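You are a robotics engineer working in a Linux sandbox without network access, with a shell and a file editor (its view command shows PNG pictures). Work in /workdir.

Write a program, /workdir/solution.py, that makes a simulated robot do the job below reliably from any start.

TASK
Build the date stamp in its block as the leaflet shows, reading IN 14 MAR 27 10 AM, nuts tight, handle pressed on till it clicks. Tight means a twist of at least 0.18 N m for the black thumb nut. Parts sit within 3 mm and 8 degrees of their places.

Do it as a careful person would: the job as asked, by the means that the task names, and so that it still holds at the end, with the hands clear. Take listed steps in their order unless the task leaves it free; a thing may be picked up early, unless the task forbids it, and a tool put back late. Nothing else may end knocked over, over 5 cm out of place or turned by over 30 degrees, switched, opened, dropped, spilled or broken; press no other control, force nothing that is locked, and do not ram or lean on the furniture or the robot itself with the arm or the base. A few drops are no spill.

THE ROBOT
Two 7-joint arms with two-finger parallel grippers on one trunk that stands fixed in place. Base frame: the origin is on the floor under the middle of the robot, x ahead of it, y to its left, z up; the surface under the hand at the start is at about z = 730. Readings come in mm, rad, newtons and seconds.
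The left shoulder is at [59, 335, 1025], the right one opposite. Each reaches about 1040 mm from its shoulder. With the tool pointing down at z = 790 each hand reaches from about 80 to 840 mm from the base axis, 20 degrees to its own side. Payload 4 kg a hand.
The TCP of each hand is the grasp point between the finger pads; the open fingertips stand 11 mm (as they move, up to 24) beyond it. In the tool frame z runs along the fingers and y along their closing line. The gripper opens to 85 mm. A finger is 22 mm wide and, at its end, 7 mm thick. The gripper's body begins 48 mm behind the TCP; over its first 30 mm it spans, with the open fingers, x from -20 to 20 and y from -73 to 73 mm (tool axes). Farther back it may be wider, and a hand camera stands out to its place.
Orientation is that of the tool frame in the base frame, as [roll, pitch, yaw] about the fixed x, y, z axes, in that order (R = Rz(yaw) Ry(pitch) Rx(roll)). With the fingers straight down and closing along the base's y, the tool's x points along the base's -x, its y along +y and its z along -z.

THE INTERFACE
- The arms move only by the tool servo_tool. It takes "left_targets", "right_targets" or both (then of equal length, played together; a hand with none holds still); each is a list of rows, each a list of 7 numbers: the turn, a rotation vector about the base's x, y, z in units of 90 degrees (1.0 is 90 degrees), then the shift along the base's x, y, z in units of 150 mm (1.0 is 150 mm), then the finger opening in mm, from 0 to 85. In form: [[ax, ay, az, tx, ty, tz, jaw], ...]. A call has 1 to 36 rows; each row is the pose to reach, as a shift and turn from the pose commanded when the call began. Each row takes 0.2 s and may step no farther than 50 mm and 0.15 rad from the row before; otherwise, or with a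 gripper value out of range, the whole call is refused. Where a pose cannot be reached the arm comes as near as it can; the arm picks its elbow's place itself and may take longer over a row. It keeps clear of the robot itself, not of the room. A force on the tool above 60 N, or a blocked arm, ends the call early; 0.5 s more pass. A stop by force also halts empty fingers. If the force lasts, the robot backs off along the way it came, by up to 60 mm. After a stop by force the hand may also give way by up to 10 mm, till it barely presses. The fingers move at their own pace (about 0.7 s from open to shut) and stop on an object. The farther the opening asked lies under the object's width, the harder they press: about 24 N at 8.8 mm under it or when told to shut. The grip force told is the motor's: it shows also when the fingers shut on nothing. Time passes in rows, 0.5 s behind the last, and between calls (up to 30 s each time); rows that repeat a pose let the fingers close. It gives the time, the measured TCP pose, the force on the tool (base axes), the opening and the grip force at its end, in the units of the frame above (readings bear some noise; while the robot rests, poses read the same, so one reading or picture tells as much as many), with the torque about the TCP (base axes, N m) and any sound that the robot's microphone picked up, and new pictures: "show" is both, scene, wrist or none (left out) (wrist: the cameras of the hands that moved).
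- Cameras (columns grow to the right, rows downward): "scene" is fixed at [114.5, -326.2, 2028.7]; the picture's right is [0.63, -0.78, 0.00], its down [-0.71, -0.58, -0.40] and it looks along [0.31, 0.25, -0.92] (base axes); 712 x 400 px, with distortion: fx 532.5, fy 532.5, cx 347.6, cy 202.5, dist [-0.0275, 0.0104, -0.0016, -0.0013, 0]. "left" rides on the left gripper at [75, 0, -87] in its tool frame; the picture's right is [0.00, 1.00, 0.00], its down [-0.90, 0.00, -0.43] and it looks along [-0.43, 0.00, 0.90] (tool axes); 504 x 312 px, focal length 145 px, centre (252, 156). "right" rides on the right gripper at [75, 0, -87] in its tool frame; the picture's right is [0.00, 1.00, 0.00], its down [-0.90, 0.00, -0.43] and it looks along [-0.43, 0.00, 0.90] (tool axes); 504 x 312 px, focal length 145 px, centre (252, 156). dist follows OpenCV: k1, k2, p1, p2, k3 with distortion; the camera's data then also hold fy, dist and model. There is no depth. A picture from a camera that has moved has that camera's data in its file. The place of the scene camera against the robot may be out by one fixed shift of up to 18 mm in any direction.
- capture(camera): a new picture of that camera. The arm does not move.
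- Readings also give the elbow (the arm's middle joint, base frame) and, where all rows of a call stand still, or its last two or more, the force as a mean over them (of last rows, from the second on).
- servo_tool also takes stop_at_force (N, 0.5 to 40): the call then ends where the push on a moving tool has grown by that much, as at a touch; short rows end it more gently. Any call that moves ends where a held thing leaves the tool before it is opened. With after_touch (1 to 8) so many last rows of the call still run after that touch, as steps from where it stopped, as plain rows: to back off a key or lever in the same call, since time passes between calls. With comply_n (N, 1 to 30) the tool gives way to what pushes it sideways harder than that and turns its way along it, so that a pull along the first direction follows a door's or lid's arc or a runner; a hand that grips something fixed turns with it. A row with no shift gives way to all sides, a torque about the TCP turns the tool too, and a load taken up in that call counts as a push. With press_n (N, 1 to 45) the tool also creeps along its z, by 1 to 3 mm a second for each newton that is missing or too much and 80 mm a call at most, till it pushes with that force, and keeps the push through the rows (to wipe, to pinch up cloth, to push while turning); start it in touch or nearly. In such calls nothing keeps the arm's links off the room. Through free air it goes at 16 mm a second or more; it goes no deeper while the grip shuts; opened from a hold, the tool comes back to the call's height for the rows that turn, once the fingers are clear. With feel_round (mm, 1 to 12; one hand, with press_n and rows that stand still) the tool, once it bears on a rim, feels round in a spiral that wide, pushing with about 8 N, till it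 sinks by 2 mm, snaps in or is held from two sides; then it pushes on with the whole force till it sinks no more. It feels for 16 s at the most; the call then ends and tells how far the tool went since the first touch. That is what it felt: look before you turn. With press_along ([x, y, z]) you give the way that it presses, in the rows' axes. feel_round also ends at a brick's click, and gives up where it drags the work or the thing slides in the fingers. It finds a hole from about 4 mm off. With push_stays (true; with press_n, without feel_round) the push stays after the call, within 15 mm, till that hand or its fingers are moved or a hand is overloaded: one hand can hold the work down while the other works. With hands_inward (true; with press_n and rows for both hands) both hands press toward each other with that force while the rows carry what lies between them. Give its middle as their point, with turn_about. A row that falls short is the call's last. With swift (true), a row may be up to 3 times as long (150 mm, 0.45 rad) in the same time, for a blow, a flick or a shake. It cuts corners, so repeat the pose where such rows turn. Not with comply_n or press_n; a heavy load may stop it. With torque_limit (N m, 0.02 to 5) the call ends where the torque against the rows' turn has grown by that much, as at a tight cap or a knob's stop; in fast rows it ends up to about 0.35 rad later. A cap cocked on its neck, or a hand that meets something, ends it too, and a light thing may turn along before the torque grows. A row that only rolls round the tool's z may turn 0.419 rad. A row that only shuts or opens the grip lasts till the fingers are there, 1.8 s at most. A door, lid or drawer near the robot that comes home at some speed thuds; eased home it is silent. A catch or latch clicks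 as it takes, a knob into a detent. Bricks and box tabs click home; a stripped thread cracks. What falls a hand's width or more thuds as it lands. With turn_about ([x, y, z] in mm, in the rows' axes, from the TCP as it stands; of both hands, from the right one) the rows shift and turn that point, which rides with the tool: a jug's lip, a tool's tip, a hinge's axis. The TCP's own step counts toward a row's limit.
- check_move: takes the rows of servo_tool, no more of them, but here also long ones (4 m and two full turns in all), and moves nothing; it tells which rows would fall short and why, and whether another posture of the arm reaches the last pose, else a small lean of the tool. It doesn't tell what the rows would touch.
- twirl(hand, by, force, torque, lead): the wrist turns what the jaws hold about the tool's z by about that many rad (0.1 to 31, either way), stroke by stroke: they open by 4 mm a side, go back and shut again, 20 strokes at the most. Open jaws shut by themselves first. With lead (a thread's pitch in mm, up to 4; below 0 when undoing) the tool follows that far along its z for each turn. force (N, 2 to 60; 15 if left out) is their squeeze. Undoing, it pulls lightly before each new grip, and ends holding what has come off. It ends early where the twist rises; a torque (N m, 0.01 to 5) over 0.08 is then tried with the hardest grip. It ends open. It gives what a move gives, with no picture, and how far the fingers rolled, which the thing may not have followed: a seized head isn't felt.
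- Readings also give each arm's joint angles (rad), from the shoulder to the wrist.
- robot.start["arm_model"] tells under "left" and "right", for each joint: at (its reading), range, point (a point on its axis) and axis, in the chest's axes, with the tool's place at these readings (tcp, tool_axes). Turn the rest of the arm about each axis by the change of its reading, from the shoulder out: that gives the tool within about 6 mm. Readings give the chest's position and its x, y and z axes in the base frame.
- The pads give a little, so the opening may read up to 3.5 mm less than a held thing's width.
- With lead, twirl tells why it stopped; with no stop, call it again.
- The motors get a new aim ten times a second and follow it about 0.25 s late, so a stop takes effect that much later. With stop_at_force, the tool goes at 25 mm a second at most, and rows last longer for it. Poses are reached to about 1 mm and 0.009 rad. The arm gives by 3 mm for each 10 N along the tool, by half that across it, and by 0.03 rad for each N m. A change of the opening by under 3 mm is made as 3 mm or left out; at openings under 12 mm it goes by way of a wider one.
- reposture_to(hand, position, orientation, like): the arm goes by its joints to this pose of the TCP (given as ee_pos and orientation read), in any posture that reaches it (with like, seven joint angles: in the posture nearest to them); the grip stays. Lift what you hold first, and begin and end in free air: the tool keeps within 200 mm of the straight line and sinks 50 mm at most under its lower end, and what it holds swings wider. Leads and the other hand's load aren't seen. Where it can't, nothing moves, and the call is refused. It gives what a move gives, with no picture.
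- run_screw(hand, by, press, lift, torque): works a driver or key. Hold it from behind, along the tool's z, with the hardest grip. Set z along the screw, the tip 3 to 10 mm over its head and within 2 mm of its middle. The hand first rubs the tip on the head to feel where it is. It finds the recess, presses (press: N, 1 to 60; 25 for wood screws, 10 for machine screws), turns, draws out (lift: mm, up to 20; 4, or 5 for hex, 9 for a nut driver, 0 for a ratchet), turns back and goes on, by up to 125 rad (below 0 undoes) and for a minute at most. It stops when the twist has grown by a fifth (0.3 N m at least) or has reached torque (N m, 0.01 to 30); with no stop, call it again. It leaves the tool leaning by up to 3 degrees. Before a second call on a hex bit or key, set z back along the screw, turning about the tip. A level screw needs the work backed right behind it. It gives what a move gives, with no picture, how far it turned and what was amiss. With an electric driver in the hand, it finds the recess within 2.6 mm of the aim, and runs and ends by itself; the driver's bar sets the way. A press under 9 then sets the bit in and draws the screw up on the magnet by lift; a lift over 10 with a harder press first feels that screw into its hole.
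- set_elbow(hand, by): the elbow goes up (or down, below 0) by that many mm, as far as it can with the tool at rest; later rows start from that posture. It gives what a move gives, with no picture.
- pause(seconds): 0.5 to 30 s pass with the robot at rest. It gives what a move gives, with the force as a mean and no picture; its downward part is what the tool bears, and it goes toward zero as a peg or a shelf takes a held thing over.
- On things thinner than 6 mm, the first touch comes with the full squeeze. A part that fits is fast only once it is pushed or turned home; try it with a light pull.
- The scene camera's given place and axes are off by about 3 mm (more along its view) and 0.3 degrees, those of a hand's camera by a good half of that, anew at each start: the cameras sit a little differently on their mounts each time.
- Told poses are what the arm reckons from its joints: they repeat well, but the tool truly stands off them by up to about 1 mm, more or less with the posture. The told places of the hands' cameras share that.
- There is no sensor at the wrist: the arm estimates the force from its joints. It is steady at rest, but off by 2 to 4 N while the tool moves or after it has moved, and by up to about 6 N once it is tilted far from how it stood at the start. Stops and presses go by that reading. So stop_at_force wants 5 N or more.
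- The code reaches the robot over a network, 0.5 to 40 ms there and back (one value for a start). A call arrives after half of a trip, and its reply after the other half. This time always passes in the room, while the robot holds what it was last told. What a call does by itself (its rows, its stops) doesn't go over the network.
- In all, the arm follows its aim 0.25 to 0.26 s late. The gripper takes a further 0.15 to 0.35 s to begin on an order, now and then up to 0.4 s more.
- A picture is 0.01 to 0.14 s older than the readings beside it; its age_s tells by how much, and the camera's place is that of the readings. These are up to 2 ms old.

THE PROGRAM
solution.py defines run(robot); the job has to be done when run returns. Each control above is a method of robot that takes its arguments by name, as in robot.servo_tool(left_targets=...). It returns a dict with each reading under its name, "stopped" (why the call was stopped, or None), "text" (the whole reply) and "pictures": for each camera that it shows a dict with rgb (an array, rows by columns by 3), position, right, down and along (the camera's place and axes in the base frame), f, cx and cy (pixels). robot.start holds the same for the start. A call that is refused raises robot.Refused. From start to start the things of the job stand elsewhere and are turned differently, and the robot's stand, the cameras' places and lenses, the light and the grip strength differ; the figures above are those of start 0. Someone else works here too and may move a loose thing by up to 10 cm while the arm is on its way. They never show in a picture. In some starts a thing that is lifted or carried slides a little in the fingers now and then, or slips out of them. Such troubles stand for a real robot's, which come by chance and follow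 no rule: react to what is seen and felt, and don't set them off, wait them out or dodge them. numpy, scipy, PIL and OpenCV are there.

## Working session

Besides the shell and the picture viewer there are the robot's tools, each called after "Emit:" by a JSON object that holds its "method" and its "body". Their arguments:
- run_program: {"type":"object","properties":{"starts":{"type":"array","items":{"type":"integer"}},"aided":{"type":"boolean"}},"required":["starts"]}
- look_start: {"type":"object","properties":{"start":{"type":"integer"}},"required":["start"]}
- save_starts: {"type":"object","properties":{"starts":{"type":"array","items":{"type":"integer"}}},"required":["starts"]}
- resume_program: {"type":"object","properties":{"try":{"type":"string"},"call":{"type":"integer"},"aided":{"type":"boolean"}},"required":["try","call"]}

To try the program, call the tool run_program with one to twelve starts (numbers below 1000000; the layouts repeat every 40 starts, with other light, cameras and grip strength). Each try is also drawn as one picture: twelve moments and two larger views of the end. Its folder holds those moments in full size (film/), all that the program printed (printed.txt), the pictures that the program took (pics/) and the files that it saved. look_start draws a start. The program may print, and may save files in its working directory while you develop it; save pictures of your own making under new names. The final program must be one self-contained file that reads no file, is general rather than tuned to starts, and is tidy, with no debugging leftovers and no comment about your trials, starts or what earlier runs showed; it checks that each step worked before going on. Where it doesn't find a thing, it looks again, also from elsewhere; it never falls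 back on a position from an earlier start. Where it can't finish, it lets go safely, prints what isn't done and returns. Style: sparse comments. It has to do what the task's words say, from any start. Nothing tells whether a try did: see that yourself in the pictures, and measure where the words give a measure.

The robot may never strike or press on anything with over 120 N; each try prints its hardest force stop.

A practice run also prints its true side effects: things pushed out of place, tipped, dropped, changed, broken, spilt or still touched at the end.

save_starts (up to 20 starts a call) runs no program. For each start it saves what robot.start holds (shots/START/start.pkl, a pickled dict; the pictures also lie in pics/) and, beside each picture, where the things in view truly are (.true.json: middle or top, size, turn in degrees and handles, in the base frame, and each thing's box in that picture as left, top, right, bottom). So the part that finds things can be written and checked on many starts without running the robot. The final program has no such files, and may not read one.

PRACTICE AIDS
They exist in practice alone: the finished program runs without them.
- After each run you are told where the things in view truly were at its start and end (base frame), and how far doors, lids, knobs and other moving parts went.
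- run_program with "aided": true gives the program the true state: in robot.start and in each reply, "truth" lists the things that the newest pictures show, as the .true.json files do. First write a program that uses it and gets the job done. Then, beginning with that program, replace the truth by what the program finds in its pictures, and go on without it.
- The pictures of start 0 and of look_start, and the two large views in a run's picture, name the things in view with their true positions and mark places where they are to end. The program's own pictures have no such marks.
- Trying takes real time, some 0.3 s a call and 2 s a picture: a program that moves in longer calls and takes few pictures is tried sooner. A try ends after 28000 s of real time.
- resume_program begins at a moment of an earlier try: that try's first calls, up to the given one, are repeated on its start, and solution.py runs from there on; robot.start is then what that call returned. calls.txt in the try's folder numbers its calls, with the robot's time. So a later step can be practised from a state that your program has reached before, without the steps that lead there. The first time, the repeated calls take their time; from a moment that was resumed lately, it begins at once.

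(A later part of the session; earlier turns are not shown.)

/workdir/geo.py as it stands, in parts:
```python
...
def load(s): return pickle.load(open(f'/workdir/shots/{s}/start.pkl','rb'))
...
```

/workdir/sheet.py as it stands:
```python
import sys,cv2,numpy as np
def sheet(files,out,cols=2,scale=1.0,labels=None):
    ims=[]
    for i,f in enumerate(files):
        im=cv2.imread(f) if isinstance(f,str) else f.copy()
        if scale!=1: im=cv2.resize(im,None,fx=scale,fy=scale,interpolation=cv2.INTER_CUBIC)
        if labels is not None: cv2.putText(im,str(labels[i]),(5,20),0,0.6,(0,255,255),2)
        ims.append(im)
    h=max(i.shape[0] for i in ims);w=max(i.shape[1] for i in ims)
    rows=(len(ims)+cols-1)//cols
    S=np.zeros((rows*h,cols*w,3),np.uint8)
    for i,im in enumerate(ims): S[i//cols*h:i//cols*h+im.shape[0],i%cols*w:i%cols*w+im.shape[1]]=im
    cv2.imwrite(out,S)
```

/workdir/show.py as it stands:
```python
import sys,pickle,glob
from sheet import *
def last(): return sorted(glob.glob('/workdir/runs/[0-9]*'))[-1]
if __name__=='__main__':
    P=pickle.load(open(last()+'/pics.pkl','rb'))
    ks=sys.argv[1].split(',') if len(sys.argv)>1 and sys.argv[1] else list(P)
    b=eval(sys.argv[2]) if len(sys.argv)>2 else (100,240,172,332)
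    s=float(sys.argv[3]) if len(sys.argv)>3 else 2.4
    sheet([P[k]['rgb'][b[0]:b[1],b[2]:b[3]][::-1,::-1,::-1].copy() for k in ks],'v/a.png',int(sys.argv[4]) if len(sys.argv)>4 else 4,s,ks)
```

View /workdir/v/a.png

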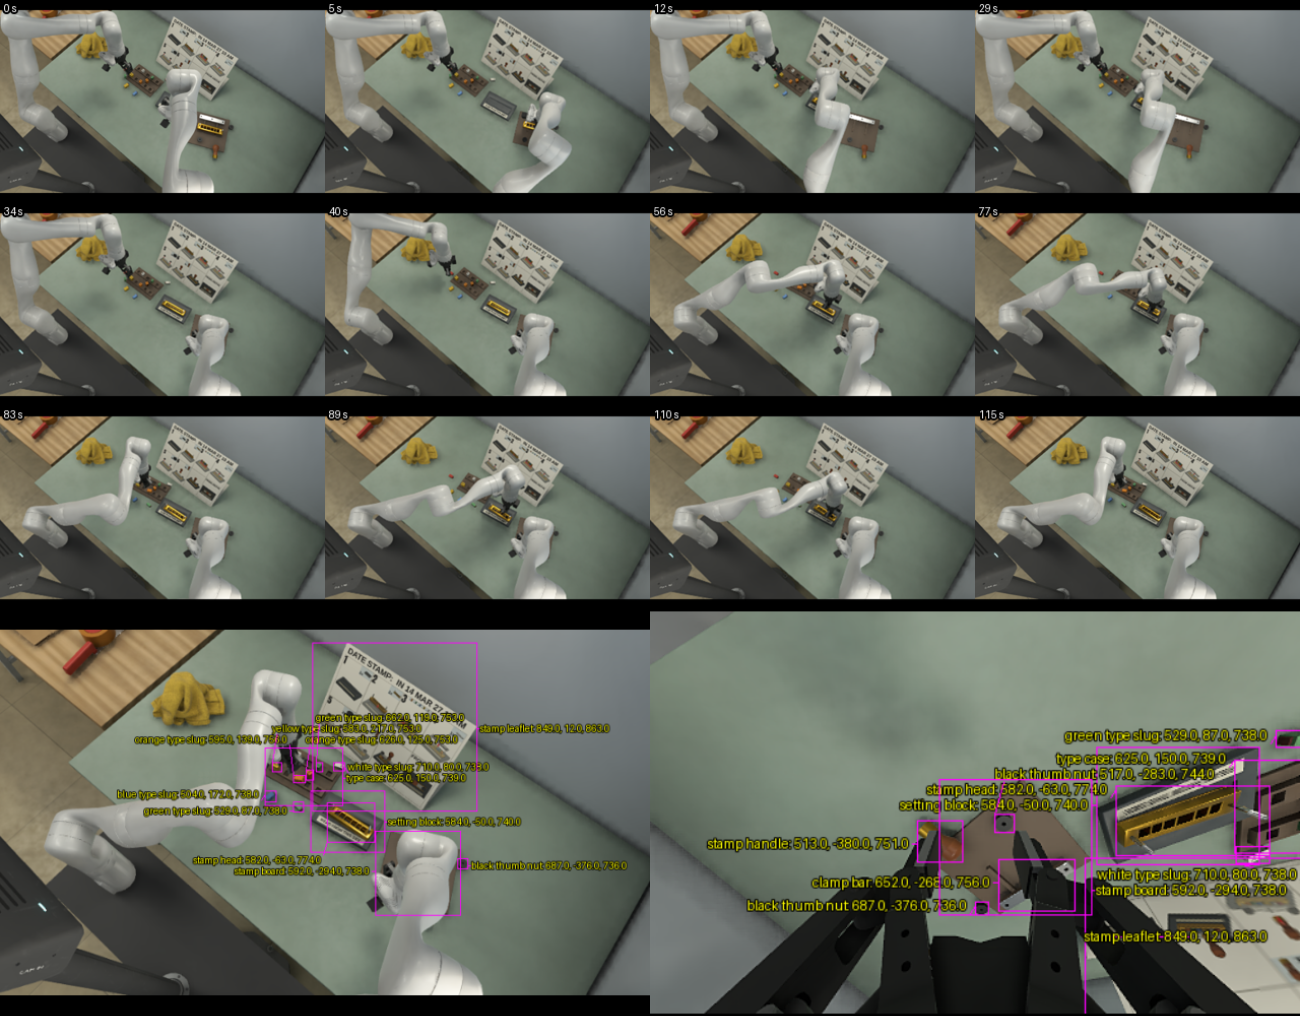

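```bash
cd /workdir
cat > base2.py <<'E'
import numpy as np, cv2, pickle
from scipy.spatial.transform import Rotation as Rot
np.set_printoptions(precision=1,suppress=True,linewidth=160)
DOWN=np.diag([-1.,1.,-1.])
CAM=np.array([75.,0,-87]);Z=np.array([0,0,1.])
def rz(d): return Rot.from_euler('z',d,degrees=True).as_matrix()
def ry(d): return Rot.from_euler('y',d,degrees=True).as_matrix()
def rx(d): return Rot.from_euler('x',d,degrees=True).as_matrix()
def tip(w): return 24.1-57.15+np.sqrt(57.15**2-((w-12.5)/2)**2)
def tool(yaw,lean=0): return rz(yaw)@ry(-lean)@DOWN
def unit(v): return v/np.linalg.norm(v)
PICS={}
class Arm:
    def __init__(s,robot,hand):
        s.r=robot;s.h=hand;s.take(robot.start);s.jaw=min(85,robot.start[hand+'_grip_width'])
        s.side=1 if hand=='left' else -1;s.S=np.array([59,335*s.side,1025.])
        if robot.start[hand+'_finger_force']>5: s.jaw=0
    def take(s,o):
        s.o=o;s.p=np.array(o[s.h+'_ee_pos'],float);s.R=Rot.from_euler('xyz',o[s.h+'_orientation']).as_matrix()
        s.F=np.array(o[s.h+'_contact_force']);s.w=o[s.h+'_grip_width'];s.q=np.array(o[s.h+'_joint angles'])
    def frame(s,p,R):
        W=p-309.5*R[:,2];d=np.linalg.norm(W-s.S);a=(W-s.S)/d
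        out=unit(np.cross(Z,a))*s.side;up=np.cross(a,out)*s.side
        return W,d,a,out,up
    def swivel(s):
        W,d,a,out,up=s.frame(s.p,s.R);e=np.array(s.o[s.h+'_elbow'])-s.S
        return np.degrees(np.arctan2(e@out,e@up))
    def wrist(s,p,R,sw=25):
        W,d,a,out,up=s.frame(p,R);k=(420.8**2-314.3**2+d*d)/(2*d);h=np.sqrt(max(420.8**2-k*k,1))
        E=s.S+k*a+h*(up*np.cos(np.radians(sw))+out*np.sin(np.radians(sw)))
        f=unit(W-E);n=np.cross(f,R[:,2])
        return np.arccos(f@R[:,2]),np.arctan2(n@R[:,0],-n@R[:,1])
    def say(s,t):
        o=s.o;x=[l for l in o['text'].split('\n') if not l.startswith(('left','right','chest','clock'))]
        print(t,'t',o['clock'],s.p,'F',s.F,'M',np.array(o[s.h+'_moment'])*100,'w',s.w,o[s.h+'_finger_force'],[a[:230].split('; the commanded')[0] for a in x])
    def post(s,t): print(t,s.p,np.degrees(s.q).round().astype(int),'sw %d'%s.swivel(),'pred',np.degrees(s.wrist(s.p,s.R,s.swivel())).round(),'elb',s.o[s.h+'_elbow'][2])
    def move(s,p=None,R=None,jaw=None,step=40,rstep=0.14,hold=0,way=0,**kw):
        p=s.p if p is None else np.array(p,float);R=s.R if R is None else R
        if jaw is not None: s.jaw=jaw
        q=Rot.from_matrix(R@s.R.T).as_quat();q*=np.sign(q[3]) or 1
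        tw=np.degrees(2*np.arctan2(q[2],q[3]));sw=Rot.from_matrix(rz(-tw)@R@s.R.T).as_rotvec();tw+=360*way
        n=max(1,int(np.ceil(max(np.linalg.norm(p-s.p)/step,np.hypot(np.radians(tw),np.linalg.norm(sw))/rstep))))
        path=[(s.p+(p-s.p)*k/n,rz(tw*k/n)@Rot.from_rotvec(sw*k/n).as_matrix()@s.R) for k in range(1,n+1)]
        path+=[path[-1]]*hold;p0,R0=s.p,s.R
        for i in range(0,len(path),20):
            rows=[[*(Rot.from_matrix(Rk@R0.T).as_rotvec()/(np.pi/2)),*((pk-p0)/150),s.jaw] for pk,Rk in path[i:i+20]]
            o=s.r.servo_tool(**{s.h+'_targets':[[float(x) for x in r] for r in rows]},**kw);s.take(o);p0,R0=path[i:i+20][-1]
            if o['stopped']: break
        return o
    def still(s,n=1,jaw=None,**kw):
        if jaw is not None: s.jaw=jaw
        o=s.r.servo_tool(**{s.h+'_targets':[[0,0,0,0,0,0,s.jaw]]*n},**kw);s.take(o);return o
    def over(s,p,R,z=850,jaw=None,way=0):
        if s.p[2]<z: s.move([s.p[0],s.p[1],z])
        s.move([p[0],p[1],max(z,p[2])],R,jaw,way=way);s.move(p,R)
    def shot(s,name,cam=None):
        cam=cam or s.h;o=s.r.capture(camera=cam);PICS[name]=dict(o['pictures'][cam],p=s.p,R=s.R,w=s.w);pickle.dump(PICS,open('pics.pkl','wb'))
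SLOT=dict(red=-44.9,white=-28.7,yellow=-8.6,blue=11.6,green=27.7,orange=43.9)
E
cat base2.py > solution.py; cat >> solution.py <<'E'
def run(robot):
    L=Arm(robot,'left');A=Arm(robot,'right');L.post('start');A.post('start')
    B=np.array([584,-51,0.]);ex=rz(-82)[:,0]
    A.over([597,-292,754+tip(34)],tool(-67),jaw=50);A.still(jaw=0);A.post('head')
    A.over(B+[0,0,761+tip(34)],tool(-82),z=815);A.post('over')
    A.move(A.p-[0,0,14],step=2,stop_at_force=6);A.say('down')
    A.still(jaw=50);A.over([450,-350,900],tool(-20));A.post('park')
    # blue lies on its back, top end toward yaw -189+... 
    for name,c,h,yaw,w,spot in (('blue',[504,172],8,-9,14,[420,60]),('yellow',[508,245],10,-11,16,[420,0])):
        R=tool(yaw,30);g=np.array([*c,730+8.5])-3*rz(yaw)[:,0]
        p=g-R[:,2]*tip(w)
        L.over(p-R[:,2]*30,R,jaw=w+14);L.move(p,step=10);L.post('pick');L.still(jaw=0);L.say('grip');L.shot(name+'0')
        L.move(L.p+[0,0,70])
        R2=tool(90,-60);g=np.array([*spot,730+18+3])
        L.move(g-R2[:,2]*tip(w)+[0,0,50],R2);L.post('high');L.move(L.p-[0,0,50]);L.shot(name+'1')
        L.move(L.p-[0,0,8],step=1.5,stop_at_force=5);L.say('down');L.post('down');L.shot(name+'s','scene')
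        L.still(jaw=w+14);L.move(L.p-R2[:,2]*30+[0,0,20]);L.shot(name+'2');L.move(L.p+[0,0,50])
        L.move([450,150,850],tool(0));L.post('back')
    for yaw in (60,120,180,240,300,240,120,0):
        L.move([600,200,800],tool(yaw));L.post(yaw)
    for p in ([700,200,800],[740,100,800],[600,-50,800],[400,-50,800],[400,300,800]):
        L.move(p,tool(0));L.post('')
E
```

```text
(no output)
```

Emit:
{"method": "run_program", "body": {"starts": [0]}}

```text
start 0: the program ran to its end; ended at 85 s after 56 calls; force stops 0; side effects: none; picture: runs/008_start0/film.png
truly, at the start (base frame, mm): setting block middle [584.0, -51.0, 740.0], turned -82.0 degrees; stamp head middle [597.0, -292.0, 771.0], turned -67.0 degrees; red type slug middle [587.0, 320.0, 736.0], turned -154.0 degrees; yellow type slug middle [508.0, 245.0, 740.0], turned -63.0 degrees; blue type slug middle [504.0, 172.0, 738.0], turned -99.0 degrees; green type slug middle [545.0, 287.0, 753.0], turned -39.0 degrees; orange type slug middle [605.0, 165.0, 753.0], turned -18.0 degrees; clamp bar middle [652.0, -268.0, 756.0], turned -67.0 degrees; black thumb nut middle [517.0, -283.0, 744.0], turned 43.0 degrees; black thumb nut middle [687.0, -376.0, 736.0], turned 95.0 degrees; stamp handle middle [516.0, -385.0, 751.0], turned -157.0 degrees; yellow type slug middle [575.0, 262.0, 753.0], turned -90.0 degrees; orange type slug middle [575.0, 190.0, 753.0], turned -90.0 degrees; white type slug middle [639.0, 226.0, 753.0], turned -90.0 degrees; type case middle [607.0, 190.0, 739.0], turned -90.0 degrees; green type slug middle [639.0, 154.0, 753.0], turned -90.0 degrees
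truly, at the end (base frame, mm): setting block middle [584.0, -51.0, 740.0], turned -82.0 degrees; stamp head middle [584.0, -50.0, 769.0], turned -82.0 degrees; red type slug middle [587.0, 320.0, 736.0], turned -154.0 degrees; white type slug middle [695.0, 82.0, 738.0], turned -143.0 degrees; yellow type slug middle [420.0, 0.0, 745.0], turned 90.0 degrees; blue type slug middle [420.0, 60.0, 745.0], turned 0.0 degrees; green type slug middle [545.0, 287.0, 753.0], turned -39.0 degrees; orange type slug middle [605.0, 165.0, 753.0], turned -18.0 degrees; clamp bar middle [652.0, -268.0, 756.0], turned -67.0 degrees; black thumb nut middle [517.0, -283.0, 744.0], turned 43.0 degrees; black thumb nut middle [687.0, -376.0, 736.0], turned 95.0 degrees; stamp handle middle [516.0, -385.0, 751.0], turned -157.0 degrees; yellow type slug middle [575.0, 262.0, 753.0], turned -90.0 degrees; orange type slug middle [575.0, 190.0, 753.0], turned -90.0 degrees; stamp board middle [592.0, -294.0, 738.0], turned -67.0 degrees; type case middle [607.0, 190.0, 739.0], turned -90.0 degrees
e on the tool changed by as much as was asked']
park [ 450.3 -349.8  899.9] [-30  26 -37 109  20  51 143] sw 17 pred [ 52. 142.] elb 1403.1
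pick [488.5 174.6 758.9] [  3  47 -31 133 133  38  39] sw 23 pred [ 39. -40.] elb 1314.8
grip t 21.1 [488.4 174.6 758.9] F [ 0.1  0.  -2.9] M [  1. -24.   4.] w 14.0 24.0 []
high [420.2  80.8 813. ] [-42  76 -61 121  -3  12 103] sw 60 pred [ 11. -97.] elb 1128.8
down t 28.9 [419.8  80.9 760.3] F [0.3 0.2 1.8] M [ 28. -17.  -3.] w 14.0 23.9 ['stopped in row 4 (left hand): the force on the tool changed by as much as was asked']
down [419.8  80.9 760.3] [-41  83 -56 119   1  10 106] sw 61 pred [  9. -99.] elb 1079.0
back [451.  149.5 850.1] [-10  43 -54 104  42  56 117] sw 35 pred [  56. -116.] elb 1335.1
pick [493.6 248.  759.4] [-20  51 -42 136 138  41  52] sw 32 pred [ 42. -53.] elb 1292.0
grip t 41.2 [493.4 248.8 758.9] F [ 0.4  1.1 -1.7] M [-15. -10.   2.] w 16.0 23.9 []
high [420.   20.1 812.3] [-33  77 -62 121  -1   4  96] sw 61 pred [  4. -75.] elb 1122.2
down t 49.2 [419.7  21.  761.1] F [-0.9  0.8  2.5] M [ 39. -22.   6.] w 16.0 23.4 ['stopped in row 4 (left hand): the force on the tool changed by as much as was asked']
down [419.7  21.  761.1] [-33  85 -58 119   4   2  99] sw 63 pred [  2. -63.] elb 1069.9
back [449.6 149.4 850. ] [-10  43 -55 105  43  56 116] sw 36 pred [  56. -115.] elb 1334.0
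60 [601.  199.9 799.4] [ -5  54 -36  80  34  58  82] sw 29 pred [ 58. -81.] elb 1274.9
120 [599.5 200.1 800.1] [  2  50 -21  81  20  53  31] sw 16 pred [ 53. -30.] elb 1298.0
180 [599.4 200.1 800. ] [ 10  48  -7  81   6  51 -18] sw 5 pred [52. 19.] elb 1306.0
240 [600.  200.4 800.5] [ 19  48  10  81  -9  52 -66] sw -6 pred [52. 68.] elb 1306.0
300 [600.4 200.3 799.5] [  27   49   25   82  -24   54 -116] sw -18 pred [ 54. 118.] elb 1296.0
240 [600.6 200.3 800.8] [ 19  48  10  81 -10  52 -66] sw -6 pred [52. 68.] elb 1307.2
120 [599.9 199.4 799.3] [  2  50 -21  81  21  53  31] sw 17 pred [ 54. -30.] elb 1296.1
0 [599.4 200.1 799.8] [-11  59 -50  80  47  63 134] sw 41 pred [  64. -133.] elb 1248.0
 [700.3 198.8 799.7] [ -5  68 -48  52  46  75 147] sw 45 pred [  76. -146.] elb 1186.2
 [740.4 102.1 801.1] [ 12  78 -46  21  45  87 153] sw 47 pred [  89. -152.] elb 1119.1
 [599.2 -50.9 800.6] [ 20  69 -47  49  45  76 125] sw 44 pred [  77. -125.] elb 1181.9
 [401.4 -50.2 798.7] [ 21  54 -48  90  45  57  96] sw 38 pred [ 58. -96.] elb 1276.0
 [400.  300.2 800.1] [-31  41 -52 124  53  40 122] sw 32 pred [  41. -121.] elb 1346.0
```

```bash
cd /workdir; head -c 1500 runs/008*/printed.txt; python3 - <<'E'
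from show import *
P=pickle.load(open(last()+'/pics.pkl','rb'))
ims=[P[k]['rgb'][120:250,182:322][::-1,::-1,::-1].copy() for k in ('blue0','blue1','blue2','yellow0','yellow1','yellow2')]
sheet(ims,'v/a.png',3,2.4);a=cv2.imread('v/a.png');b=P['yellows']['rgb'][:,:,::-1]
sheet([a,b],'v/a.png',2)
E
```

```text
start [493.  227.3 975.3] [-16  28 -44  91  21  69 148] sw 22 pred [  69. -147.] elb 1396.9
start [ 429.9 -164.1 1072.3] [ -8  18 -44  85  13  82 143] sw 16 pred [ 82. 142.] elb 1425.9
head [ 596.2 -292.6  777.5] [ -6  50 -17  86  18  47  94] sw 14 pred [48. 93.] elb 1299.0
over [583.2 -51.  784.2] [ 21  54 -14  72  14  55  61] sw 12 pred [56. 60.] elb 1272.2
down t 10.2 [584.2 -51.2 775.5] F [ 0.9 -0.4 -1.3] M [-8. 19. 23.] w 34.1 23.6 ['stopped in row 7 (right hand): the force on the tool changed by as much as was asked']
park [ 450.3 -349.8  899.9] [-30  26 -37 109  20  51 143] sw 17 pred [ 52. 142.] elb 1403.1
pick [488.5 174.6 758.9] [  3  47 -31 133 133  38  39] sw 23 pred [ 39. -40.] elb 1314.8
grip t 21.1 [488.4 174.6 758.9] F [ 0.1  0.  -2.9] M [  1. -24.   4.] w 14.0 24.0 []
high [420.2  80.8 813. ] [-42  76 -61 121  -3  12 103] sw 60 pred [ 11. -97.] elb 1128.8
down t 28.9 [419.8  80.9 760.3] F [0.3 0.2 1.8] M [ 28. -17.  -3.] w 14.0 23.9 ['stopped in row 4 (left hand): the force on the tool changed by as much as was asked']
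down [419.8  80.9 760.3] [-41  83 -56 119   1  10 106] sw 61 pred [  9. -99.] elb 1079.0
back [451.  149.5 850.1] [-10  43 -54 104  42  56 117] sw 35 pred [  56. -116.] elb 1335.1
pick [493.6 248.  759.4] [-20  51 -42 136 138  41  52] sw 32 pred [ 42. -53.] elb 1292.0
grip t 41.2 [493.4 248.8 758.9] F [ 0.4  1.1 -1.7] M [-15. -10.   2.] w 16.0 23.9 []
high [420.   20.1 812.3] [-33  77 -62 121  -1   4  96] sw 61 pred [  4. -75.] elb 1122.2
down 
```

View /workdir/v/a.png

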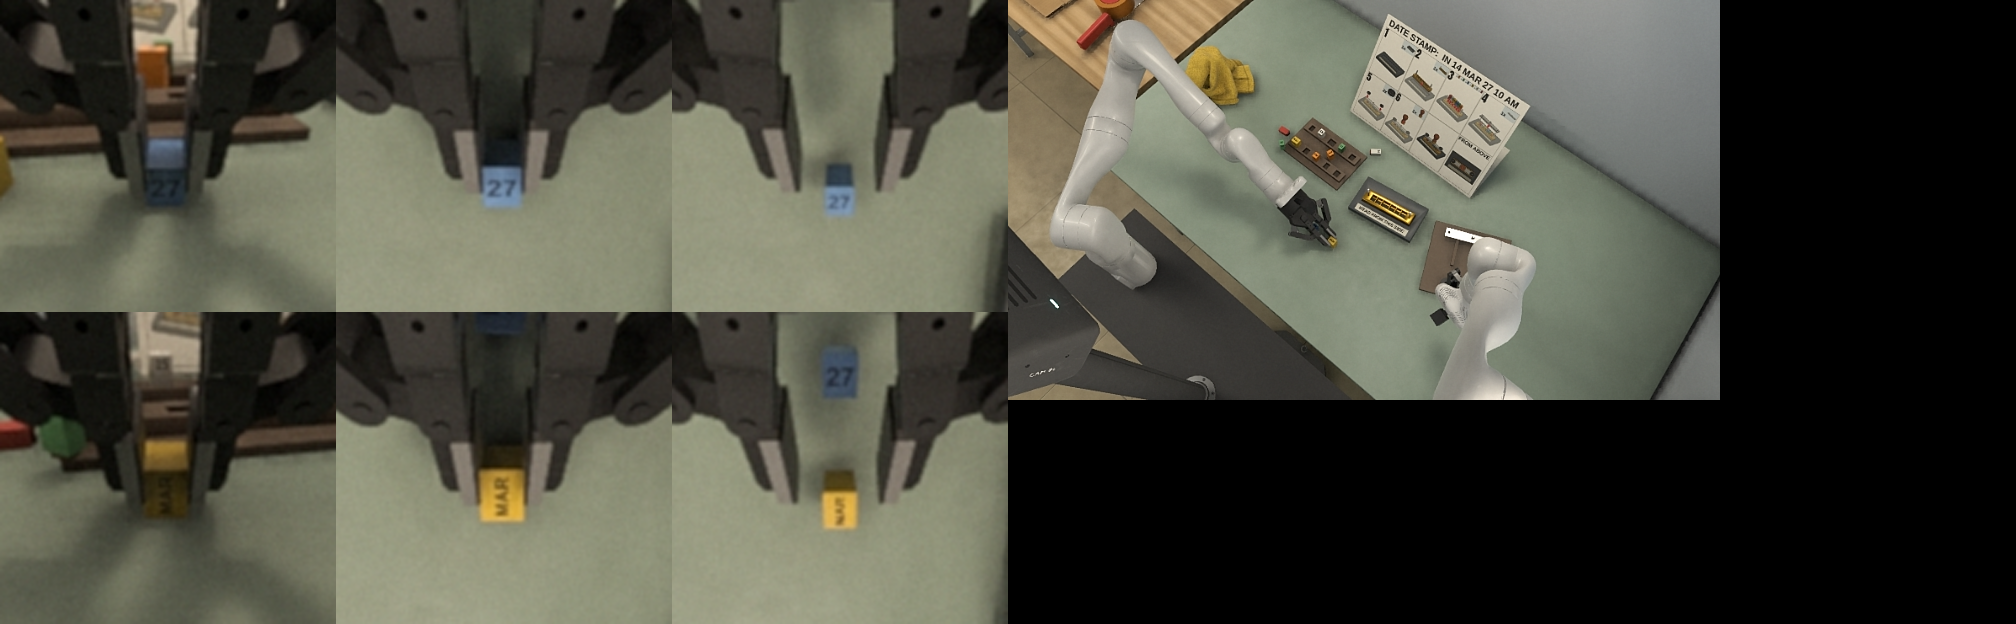

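```bash
cd /workdir
cat base2.py > solution.py; cat >> solution.py <<'E'
def run(robot):
    L=Arm(robot,'left');A=Arm(robot,'right')
    B=np.array([584,-50.6,0.]);ex=rz(-82)[:,0]
    def insert(A,name,c,z,yaw,flip,way=0):
        R=tool(yaw+flip);A.over(np.array([*c,z+30-9+tip(16)])+3*R[:,0],R,jaw=30);A.still(jaw=7);A.say('grip')
        R=tool(-82+flip);A.over(B+ex*SLOT[name]+[0,0,791-9+tip(16)]+3*R[:,0],R,way=way,z=830);A.shot(name+'1')
        o=A.move(A.p-[0,0,19],step=1.5,stop_at_force=5);A.say('down')
        if A.p[2]>795: A.still(press_n=5,feel_round=2);A.say('feel')
        A.shot(name+'2');A.still(jaw=26);A.move(A.p+[0,0,40])
    insert(L,'orange',[605,165],738,-18+180,-180+360-180+0 if False else 0) if False else None
    L.move([500,250,880],tool(0))
    insert(A,'blue',[420,60],730,0,0)
    insert(A,'yellow',[420,0],730,-270,0,way=0) if False else None
    A.over([420,0,850],tool(-150));insert(A,'yellow',[420,0],730,-270,0,way=0) if False else None
    R=tool(-270);A.over(np.array([420,0,760-9+tip(16)]),R,jaw=30);A.still(jaw=7);A.say('grip');A.move(A.p+[0,0,50]);A.move(R=tool(-170))
    R=tool(-82);A.over(B+ex*SLOT['yellow']+[0,0,791-9+tip(16)],R,z=830);A.shot('yellow1')
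    A.move(A.p-[0,0,19],step=1.5,stop_at_force=5);A.say('down')
    if A.p[2]>795: A.still(press_n=5,feel_round=2);A.say('feel')
    A.shot('yellow2');A.still(jaw=26);A.move(A.p+[0,0,40])
    A.over([652,-268,747+tip(24)],tool(-67),jaw=40);A.still(jaw=0);A.say('bar');A.shot('bar0')
    A.over(B+[0,0,798+1+tip(24)],tool(-82));A.say('over');A.shot('bar1')
    A.move(A.p-[0,0,26],step=2,stop_at_force=5);A.say('down');A.shot('bar2')
    if A.p[2]>805: A.still(press_n=5,feel_round=3);A.say('feel')
    A.still(jaw=40);A.move(A.p+[0,0,40]);A.shot('bar3')
    A.over([517,-283,740+tip(26)],tool(-10),jaw=42);A.still(jaw=0);A.say('nut');A.shot('nut0')
    A.over(B+ex*61.5+[0,0,798+2+tip(26)],tool(-10));A.say('over');A.shot('nut1')
    A.move(A.p-[0,0,16],step=1.5,stop_at_force=5);A.say('down');A.shot('nut2')
    A.still(press_n=5,feel_round=3);A.say('feel');A.shot('nut3')
    for i in range(3):
        A.take(robot.twirl(hand='right',by=31,force=15,torque=0.25,lead=1.0));A.say('twirl');A.shot('nut%d'%(4+i))
        if A.o['stopped']: break
E
```

```text
(no output)
```

Emit:
{"method": "resume_program", "body": {"try": "runs/008_start0", "call": 56}}

```text
start 0: the program ran to its end; ended at 357 s after 62 calls; force stops 0; side effects: none; picture: runs/009_start0/film.png
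truly, at the start (base frame, mm): setting block middle [584.0, -51.0, 740.0], turned -82.0 degrees; stamp head middle [597.0, -292.0, 771.0], turned -67.0 degrees; red type slug middle [587.0, 320.0, 736.0], turned -154.0 degrees; yellow type slug middle [508.0, 245.0, 740.0], turned -63.0 degrees; blue type slug middle [504.0, 172.0, 738.0], turned -99.0 degrees; green type slug middle [545.0, 287.0, 753.0], turned -39.0 degrees; orange type slug middle [605.0, 165.0, 753.0], turned -18.0 degrees; clamp bar middle [652.0, -268.0, 756.0], turned -67.0 degrees; black thumb nut middle [517.0, -283.0, 744.0], turned 43.0 degrees; black thumb nut middle [687.0, -376.0, 736.0], turned 95.0 degrees; stamp handle middle [516.0, -385.0, 751.0], turned -157.0 degrees; yellow type slug middle [575.0, 262.0, 753.0], turned -90.0 degrees; orange type slug middle [575.0, 190.0, 753.0], turned -90.0 degrees; white type slug middle [639.0, 226.0, 753.0], turned -90.0 degrees; type case middle [607.0, 190.0, 739.0], turned -90.0 degrees; green type slug middle [639.0, 154.0, 753.0], turned -90.0 degrees
truly, at the end (base frame, mm): setting block middle [584.0, -51.0, 740.0], turned -82.0 degrees; stamp head middle [584.0, -51.0, 769.0], turned -82.0 degrees; red type slug middle [587.0, 320.0, 736.0], turned -154.0 degrees; white type slug middle [695.0, 82.0, 738.0], turned -143.0 degrees; yellow type slug middle [583.0, -43.0, 759.0], turned -82.0 degrees; blue type slug middle [586.0, -63.0, 759.0], turned -83.0 degrees; green type slug middle [545.0, 287.0, 753.0], turned -39.0 degrees; orange type slug middle [605.0, 165.0, 753.0], turned -18.0 degrees; clamp bar middle [585.0, -52.0, 785.0], turned -82.0 degrees; black thumb nut middle [593.0, -112.0, 787.0], turned 77.0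 degrees; black thumb nut middle [687.0, -376.0, 736.0], turned 95.0 degrees; stamp handle middle [516.0, -385.0, 751.0], turned -157.0 degrees; yellow type slug middle [575.0, 262.0, 753.0], turned -90.0 degrees; orange type slug middle [575.0, 190.0, 753.0], turned -90.0 degrees; type case middle [607.0, 190.0, 739.0], turned -90.0 degrees; white type slug middle [639.0, 226.0, 753.0], turned -90.0 degrees
grip t 92.3 [417.8  59.5 775.8] F [-1.1 -0.2 -0.6] M [12. -9.  8.] w 16.0 17.6 []
down t 98.4 [585.2 -59.4 801.3] F [-0.9  0.9  0.7] M [-19.   1.   5.] w 16.0 18.4 ['stopped in row 7 (right hand): the force on the tool changed by as much as was asked']
feel t 116.5 [584.9 -60.  790. ] F [2.8 0.  5.5] M [ 7. 15. 13.] w 16.0 17.5 ['the right tool went since the first touch: [-0.6, -0.9, -0.2]']
grip t 128.2 [420.   -0.5 775.2] F [1.5 0.  0.6] M [10. 35. 13.] w 16.0 20.3 []
down t 139.5 [582.7 -42.  789.5] F [ 0.5 -1.1  2.2] M [13. 26.  3.] w 16.0 20.7 []
bar t 146.1 [ 651.9 -268.1  770.9] F [ 1.5 -0.4 -0.5] M [ 2. 30. -5.] w 24.1 23.9 []
over t 149.7 [584.  -50.2 823.9] F [ 0.4 -0.6 -1.4] M [ 6. 16.  1.] w 24.1 23.7 []
down t 152.8 [584.3 -50.6 799. ] F [-0.8 -1.4  3. ] M [ 2. 11. 11.] w 24.1 24.2 []
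nut t 159.9 [ 516.9 -282.8  763.5] F [0.5 1.3 2.1] M [-21.  27.   7.] w 26.0 23.6 []
over t 163.7 [ 592.8 -112.3  824. ] F [0.4 0.5 0. ] M [ 2. 16. -9.] w 26.0 23.1 []
down t 166.3 [ 592.9 -112.   813.3] F [ 0.7 -0.3  0.8] M [11. 23.  8.] w 26.0 23.6 ['stopped in row 11 (right hand): the force on the tool changed by as much as was asked']
feel t 173.5 [ 593.4 -110.7  813.5] F [ 1.3 -1.   0.8] M [ 2. 30. 10.] w 26.0 24.1 ['the right tool went since the first touch: [0.4, 1.3, -0.2]', 'stopped in row 1 (right hand): it sank and bears again, or is held from two sides']
twirl t 238.3 [ 593.2 -110.8  811.5] F [-0.2  1.3  0.8] M [-26.  15.   4.] w 39.6 0.1 ['fingers rolled: 17.977', 'strokes: 6']
twirl t 297.8 [ 592.7 -111.8  810.5] F [1.  0.4 0.3] M [-9. 15.  0.] w 37.6 0.0 ['fingers rolled: 13.09', 'strokes: 5']
twirl t 356.9 [ 593.8 -111.6  808.9] F [ 2.1 -0.2  0.4] M [ 7. 49.  5.] w 37.6 0.1 ['fingers rolled: 12.566', 'strokes: 5']
```

```bash
cd /workdir; head -c 1400 runs/009*/printed.txt; python3 show.py blue1,blue2,yellow1,yellow2,bar0,bar1,bar2,bar3,nut1,nut2,nut3,nut4 100,240,172,332 2.1
```

```text
grip t 92.3 [417.8  59.5 775.8] F [-1.1 -0.2 -0.6] M [12. -9.  8.] w 16.0 17.6 []
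down t 98.4 [585.2 -59.4 801.3] F [-0.9  0.9  0.7] M [-19.   1.   5.] w 16.0 18.4 ['stopped in row 7 (right hand): the force on the tool changed by as much as was asked']
feel t 116.5 [584.9 -60.  790. ] F [2.8 0.  5.5] M [ 7. 15. 13.] w 16.0 17.5 ['the right tool went since the first touch: [-0.6, -0.9, -0.2]']
grip t 128.2 [420.   -0.5 775.2] F [1.5 0.  0.6] M [10. 35. 13.] w 16.0 20.3 []
down t 139.5 [582.7 -42.  789.5] F [ 0.5 -1.1  2.2] M [13. 26.  3.] w 16.0 20.7 []
bar t 146.1 [ 651.9 -268.1  770.9] F [ 1.5 -0.4 -0.5] M [ 2. 30. -5.] w 24.1 23.9 []
over t 149.7 [584.  -50.2 823.9] F [ 0.4 -0.6 -1.4] M [ 6. 16.  1.] w 24.1 23.7 []
down t 152.8 [584.3 -50.6 799. ] F [-0.8 -1.4  3. ] M [ 2. 11. 11.] w 24.1 24.2 []
nut t 159.9 [ 516.9 -282.8  763.5] F [0.5 1.3 2.1] M [-21.  27.   7.] w 26.0 23.6 []
over t 163.7 [ 592.8 -112.3  824. ] F [0.4 0.5 0. ] M [ 2. 16. -9.] w 26.0 23.1 []
down t 166.3 [ 592.9 -112.   813.3] F [ 0.7 -0.3  0.8] M [11. 23.  8.] w 26.0 23.6 ['stopped in row 11 (right hand): the force on the tool changed by as much as was asked']
feel t 173.5 [ 593.4 -110.7  813.5] F [ 1.3 -1.   0.8] M [ 2. 30. 10.] w 26.0 24.1 ['the right tool went since the first touch: [0.4, 1.3, -0.2]', 'stopped in row 1 (right hand): it sank and bears again, or is held from two sides']
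twirl t 238.3 [ 5
```

View /workdir/v/a.png

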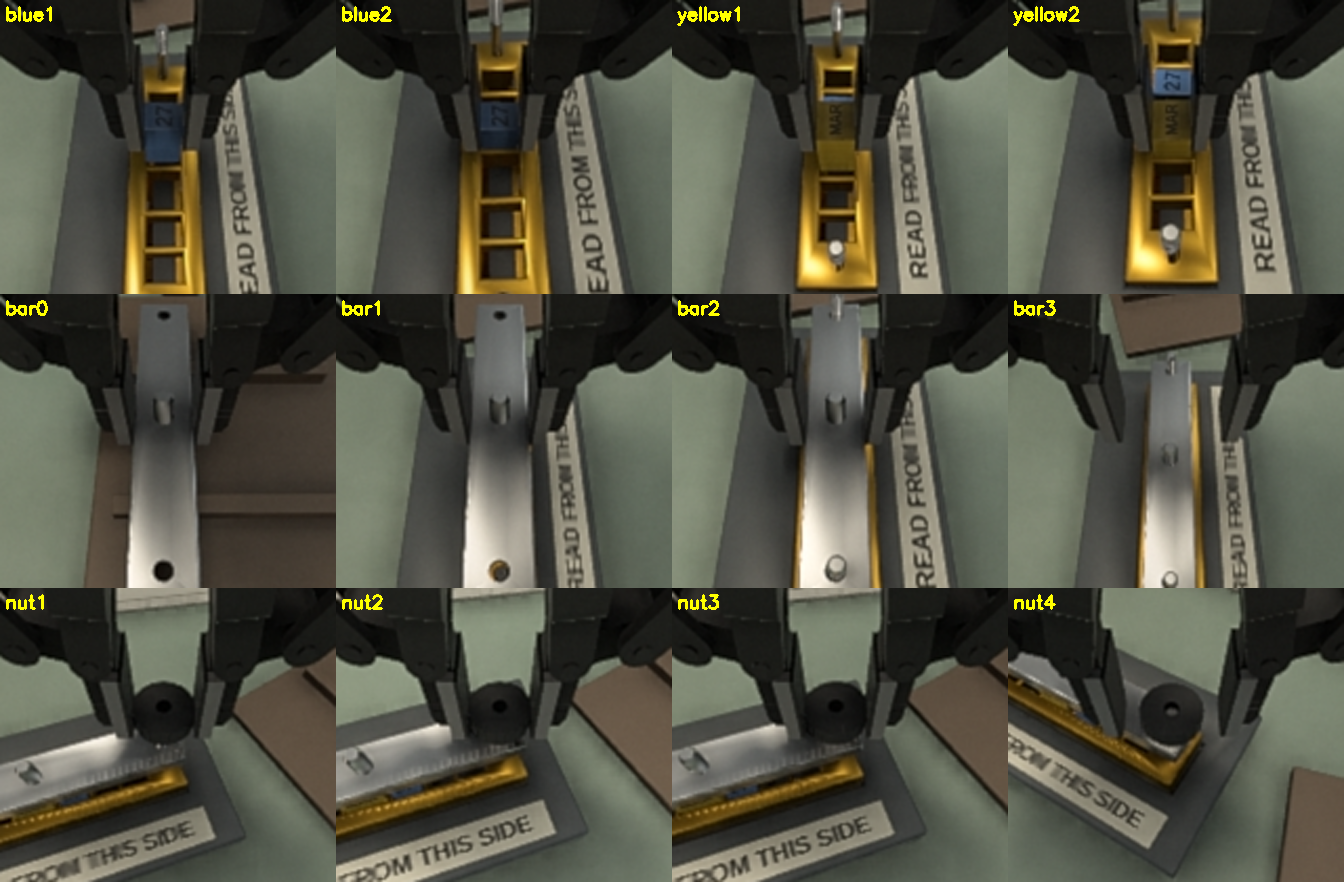

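```bash
cd /workdir
cat base2.py > solution.py; cat >> solution.py <<'E'
def run(robot):
    L=Arm(robot,'left');A=Arm(robot,'right')
    B=np.array([584,-50.6,0.]);ex=rz(-82)[:,0]
    A.jaw=42;A.post('now');A.move(A.p+[0,0,50]);A.move(R=tool(-100));A.move(R=tool(-10))
    A.over([687,-376,732+tip(26)],tool(-10),jaw=42);A.still(jaw=0);A.say('nut')
    A.over(B-ex*61.5+[0,0,798+2+tip(26)],tool(0));A.say('over')
    A.move(A.p-[0,0,16],step=1.5,stop_at_force=5);A.say('down');A.post('')
    def roll(a,dz,jaw,**kw):
        n=int(np.ceil(abs(a)/0.41));z=A.R[:,2]
        rows=[[*(z*a*k/n/(np.pi/2)),0,0,dz*k/n/150,jaw] for k in range(1,n+1)]
        A.take(robot.servo_tool(right_targets=[[float(x) for x in r] for r in rows],**kw));A.jaw=jaw
    for i in range(10):
        roll(4.7,-0.75,17,torque_limit=0.15);A.say('turn%d'%i)
        if A.o['stopped']: break
        A.still(jaw=35);roll(-4.7,0,35);A.still(jaw=17);
    A.post('');A.shot('n0')
    A.take(robot.twirl(hand='right',by=6,force=15,torque=0.25,lead=1.0));A.say('twirl');A.shot('n1');A.post('')
    A.jaw=42;A.move(A.p+[0,0,50]);A.move(R=tool(-100));
    A.over(B+ex*61.5+[0,0,784+tip(26)],tool(-100))
    A.take(robot.twirl(hand='right',by=12,force=15,torque=0.25,lead=1.0));A.say('twirl');A.shot('n2');A.post('')
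    A.jaw=42;A.move(A.p+[0,0,50]);A.move(R=tool(-100));
    # handle: knob toward yaw 14
    u=rz(14)@np.array([np.sin(np.radians(76)),0,np.cos(np.radians(76))])
    R=tool(-166,20);g=np.array([516,-385,751])-u*24-[0,0,4];p=g-R[:,2]*tip(25)
    A.over(p-R[:,2]*30,R,jaw=48);A.move(p,step=8,stop_at_force=6);A.still(jaw=0);A.say('handle');A.shot('h0');A.post('')
    A.move(A.p+[0,0,90]);R2=tool(-90,-56);g=np.array([420,-200,730+12+6]);A.move(g-R2[:,2]*tip(25)+[0,0,60],R2);A.shot('h1')
    A.move(A.p-[0,0,52]);A.move(A.p-[0,0,14],step=1.5,stop_at_force=5);A.say('stand');A.post('');A.still(jaw=55);A.move(A.p-R2[:,2]*50+[0,0,20]);A.shot('h2')
    A.over([420,-200,730+48+tip(34)],tool(-82),jaw=55,z=880);A.still(jaw=0);A.say('regrip');A.shot('h3')
    A.over(B+[0,0,797+48+tip(34)],tool(-82),z=890);A.shot('h4');A.move(A.p-[0,0,20],step=1.5,stop_at_force=5);A.say('down');A.shot('h5')
    for f in (10,20,30,45):
        A.still(6,press_n=f);A.say('press%d'%f)
    A.still(jaw=60);A.move(A.p+[0,0,50]);A.shot('h6');A.shot('h7','scene')
E
```

```text
(no output)
```

Emit:
{"method": "resume_program", "body": {"try": "runs/009_start0", "call": 62}}

```text
start 0: the program ran to its end; ended at 225 s after 58 calls; force stops 0; side effects: none; picture: runs/010_start0/film.png
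truly, at the start (base frame, mm): setting block middle [584.0, -51.0, 740.0], turned -82.0 degrees; stamp head middle [597.0, -292.0, 771.0], turned -67.0 degrees; red type slug middle [587.0, 320.0, 736.0], turned -154.0 degrees; yellow type slug middle [508.0, 245.0, 740.0], turned -63.0 degrees; blue type slug middle [504.0, 172.0, 738.0], turned -99.0 degrees; green type slug middle [545.0, 287.0, 753.0], turned -39.0 degrees; orange type slug middle [605.0, 165.0, 753.0], turned -18.0 degrees; clamp bar middle [652.0, -268.0, 756.0], turned -67.0 degrees; black thumb nut middle [517.0, -283.0, 744.0], turned 43.0 degrees; black thumb nut middle [687.0, -376.0, 736.0], turned 95.0 degrees; stamp handle middle [516.0, -385.0, 751.0], turned -157.0 degrees; yellow type slug middle [575.0, 262.0, 753.0], turned -90.0 degrees; orange type slug middle [575.0, 190.0, 753.0], turned -90.0 degrees; white type slug middle [639.0, 226.0, 753.0], turned -90.0 degrees; type case middle [607.0, 190.0, 739.0], turned -90.0 degrees; green type slug middle [639.0, 154.0, 753.0], turned -90.0 degrees
truly, at the end (base frame, mm): setting block middle [584.0, -51.0, 740.0], turned -82.0 degrees; stamp head middle [585.0, -50.0, 769.0], turned -82.0 degrees; red type slug middle [587.0, 320.0, 736.0], turned -154.0 degrees; white type slug middle [695.0, 82.0, 738.0], turned -143.0 degrees; yellow type slug middle [420.0, 0.0, 745.0], turned 90.0 degrees; blue type slug middle [622.0, -15.0, 757.0], turned -179.0 degrees; green type slug middle [545.0, 287.0, 753.0], turned -39.0 degrees; orange type slug middle [605.0, 165.0, 753.0], turned -18.0 degrees; clamp bar middle [654.0, -272.0, 756.0], turned -68.0 degrees; black thumb nut middle [519.0, -285.0, 744.0], turned 42.0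 degrees; black thumb nut middle [575.0, 28.0, 762.0], turned -171.0 degrees; stamp handle middle [587.0, -53.0, 796.0], turned -105.0 degrees; yellow type slug middle [575.0, 262.0, 753.0], turned -90.0 degrees; orange type slug middle [575.0, 190.0, 753.0], turned -90.0 degrees; type case middle [607.0, 190.0, 739.0], turned -90.0 degrees; white type slug middle [639.0, 226.0, 753.0], turned -90.0 degrees
now [585.6 -58.5 829.3] [ 20  51 -15  71  14  60  62] sw 13 pred [61. 60.] elb 1291.8
nut t 106.3 [ 688.8 -375.6  761.6] F [ 0.5 -1.   8.8] M [14. 24. -9.] w 25.2 23.9 []
over t 110.8 [574.7  11.2 824.5] F [ 1.7  0.2 -0.3] M [ 2. 33. 15.] w 24.4 23.4 []
down t 112.0 [574.7  10.9 824.5] F [ 1.5 -0.5  0.8] M [ 8. 32. 17.] w 24.4 23.5 ['stopped in row 3 (right hand): the force on the tool changed by as much as was asked']
 [574.7  10.9 824.5] [ 19  58 -34  63  30  67 129] sw 29 pred [ 68. 128.] elb 1252.1
turn0 t 116.6 [574.6  10.8 823.7] F [0.5 0.6 1.1] M [-15.  13.   7.] w 24.4 23.8 []
turn1 t 125.0 [576.5  10.4 823.8] F [ 1.3  0.1 -0.4] M [ 0. 26.  6.] w 16.8 0.0 ['stopped in row 3 (right hand): the torque grew by the amount asked']
 [576.5  10.4 823.8] [ 26  55 -16  62  14  65  86] sw 14 pred [66. 85.] elb 1267.1
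twirl t 127.3 [576.4  10.6 823.7] F [ 1.3 -0.6 -0.1] M [ 9. 26.  9.] w 0.0 19.4 ['fingers rolled: 0.0', 'strokes: 0', 'stopped: the jaws are shut, and hold nothing']
 [576.4  10.6 823.7] [ 27  55 -16  62  14  65  86] sw 14 pred [66. 85.] elb 1267.1
twirl t 180.5 [ 593.5 -112.3  807.4] F [ 1.5  0.2 -0.3] M [-8. 36.  0.] w 12.7 0.0 ['fingers rolled: 12.008', 'strokes: 5']
 [ 593.5 -112.3  807.4] [ 34  50  22  76 -20  57 -76] sw -15 pred [ 57. -77.] elb 1291.0
handle t 191.8 [ 501.4 -389.   764.4] F [ 1.2 -2.1  0.9] M [22. 26.  2.] w 24.1 24.2 []
 [ 501.4 -389.   764.4] [-1 52  5 85  3 63 17] sw -2 pred [63. 15.] elb 1284.0
stand t 199.6 [ 420.4 -219.9  755.6] F [0.4 3.2 4.6] M [-41.  -4.  10.] w 24.1 23.9 []
 [ 420.4 -219.9  755.6] [-58  78 -53 114   6  29 110] sw 55 pred [ 28. 107.] elb 1116.2
regrip t 208.8 [ 419.8 -199.8  800.8] F [0.5 1.  1.5] M [-25.   1.  10.] w 33.5 23.5 []
down t 215.8 [584.4 -51.2 848.4] F [ 1.9 -0.1 -0.1] M [-5. 47. 14.] w 33.5 23.6 []
press10 t 217.5 [584.3 -50.6 831.7] F [-1.6 -2.1  9.3] M [-25.  36.  21.] w 33.5 24.4 []
press20 t 219.2 [584.6 -50.3 831.7] F [-4.2 -3.5 19.6] M [-43.  49.  18.] w 33.5 23.9 []
press30 t 220.9 [584.9 -49.3 819.1] F [-5.4 -2.3 21.1] M [-3.  9. 18.] w 33.5 23.5 []
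press45 t 222.6 [586.3 -49.5 789.8] F [-6.  -5.4 30.8] M [ 7. 45. 20.] w 30.8 21.1 []
```

```bash
cd /workdir; head -c 1500 runs/010*/printed.txt; python3 show.py n0,n1,n2,h0,h1,h2,h3,h4,h5,h6 100,260,172,332 1.8 5
```

```text
now [585.6 -58.5 829.3] [ 20  51 -15  71  14  60  62] sw 13 pred [61. 60.] elb 1291.8
nut t 106.3 [ 688.8 -375.6  761.6] F [ 0.5 -1.   8.8] M [14. 24. -9.] w 25.2 23.9 []
over t 110.8 [574.7  11.2 824.5] F [ 1.7  0.2 -0.3] M [ 2. 33. 15.] w 24.4 23.4 []
down t 112.0 [574.7  10.9 824.5] F [ 1.5 -0.5  0.8] M [ 8. 32. 17.] w 24.4 23.5 ['stopped in row 3 (right hand): the force on the tool changed by as much as was asked']
 [574.7  10.9 824.5] [ 19  58 -34  63  30  67 129] sw 29 pred [ 68. 128.] elb 1252.1
turn0 t 116.6 [574.6  10.8 823.7] F [0.5 0.6 1.1] M [-15.  13.   7.] w 24.4 23.8 []
turn1 t 125.0 [576.5  10.4 823.8] F [ 1.3  0.1 -0.4] M [ 0. 26.  6.] w 16.8 0.0 ['stopped in row 3 (right hand): the torque grew by the amount asked']
 [576.5  10.4 823.8] [ 26  55 -16  62  14  65  86] sw 14 pred [66. 85.] elb 1267.1
twirl t 127.3 [576.4  10.6 823.7] F [ 1.3 -0.6 -0.1] M [ 9. 26.  9.] w 0.0 19.4 ['fingers rolled: 0.0', 'strokes: 0', 'stopped: the jaws are shut, and hold nothing']
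 [576.4  10.6 823.7] [ 27  55 -16  62  14  65  86] sw 14 pred [66. 85.] elb 1267.1
twirl t 180.5 [ 593.5 -112.3  807.4] F [ 1.5  0.2 -0.3] M [-8. 36.  0.] w 12.7 0.0 ['fingers rolled: 12.008', 'strokes: 5']
 [ 593.5 -112.3  807.4] [ 34  50  22  76 -20  57 -76] sw -15 pred [ 57. -77.] elb 1291.0
handle t 191.8 [ 501.4 -389.   764.4] F [ 1.2 -2.1  0.9] M [22. 26.  2.] w 24.1 24.2 []
 [ 501.4 -389.   764.4] [-1 52  5 85  3 63 17] sw -2 pred [63. 15.] elb 1284.0
stand t 199.6 [ 420.4 -219.9  755.6] F [0.4 3
```

View /workdir/v/a.png

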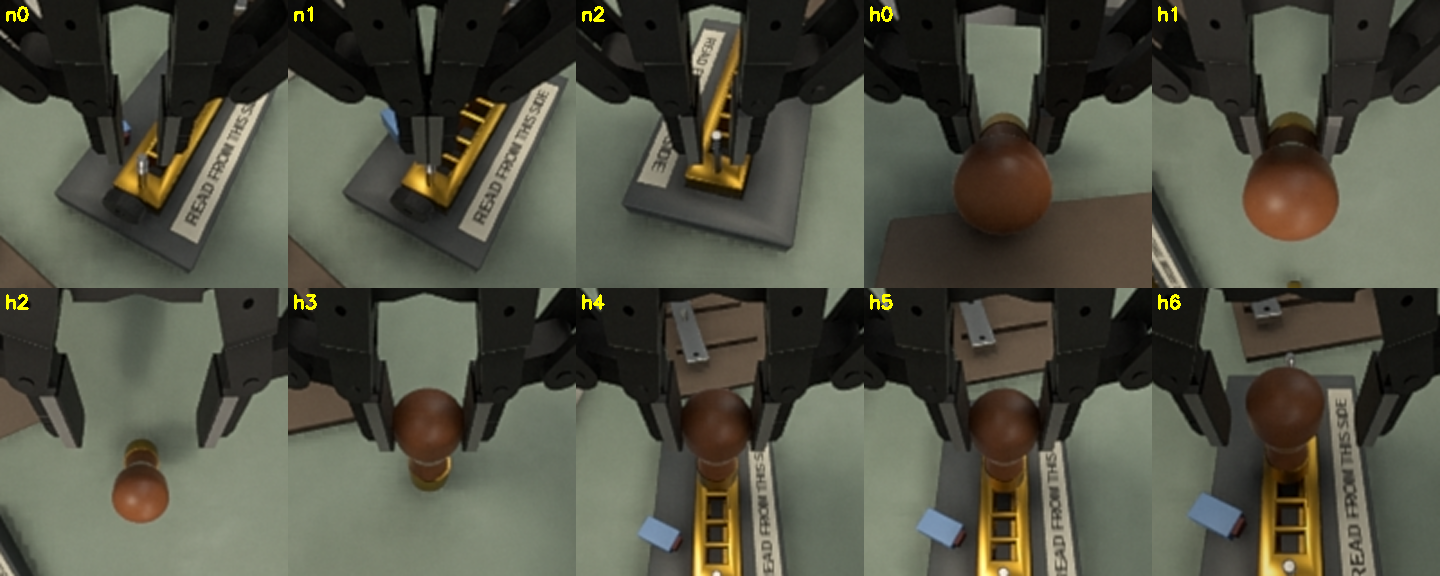

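```bash
cd /workdir
tail -8 runs/009_start0/calls.txt
```

```text
111 173.5 s servo_tool
112 173.5 s capture
113 238.3 s twirl
114 238.3 s capture
115 297.8 s twirl
116 297.8 s capture
117 356.9 s twirl
118 356.9 s capture
```

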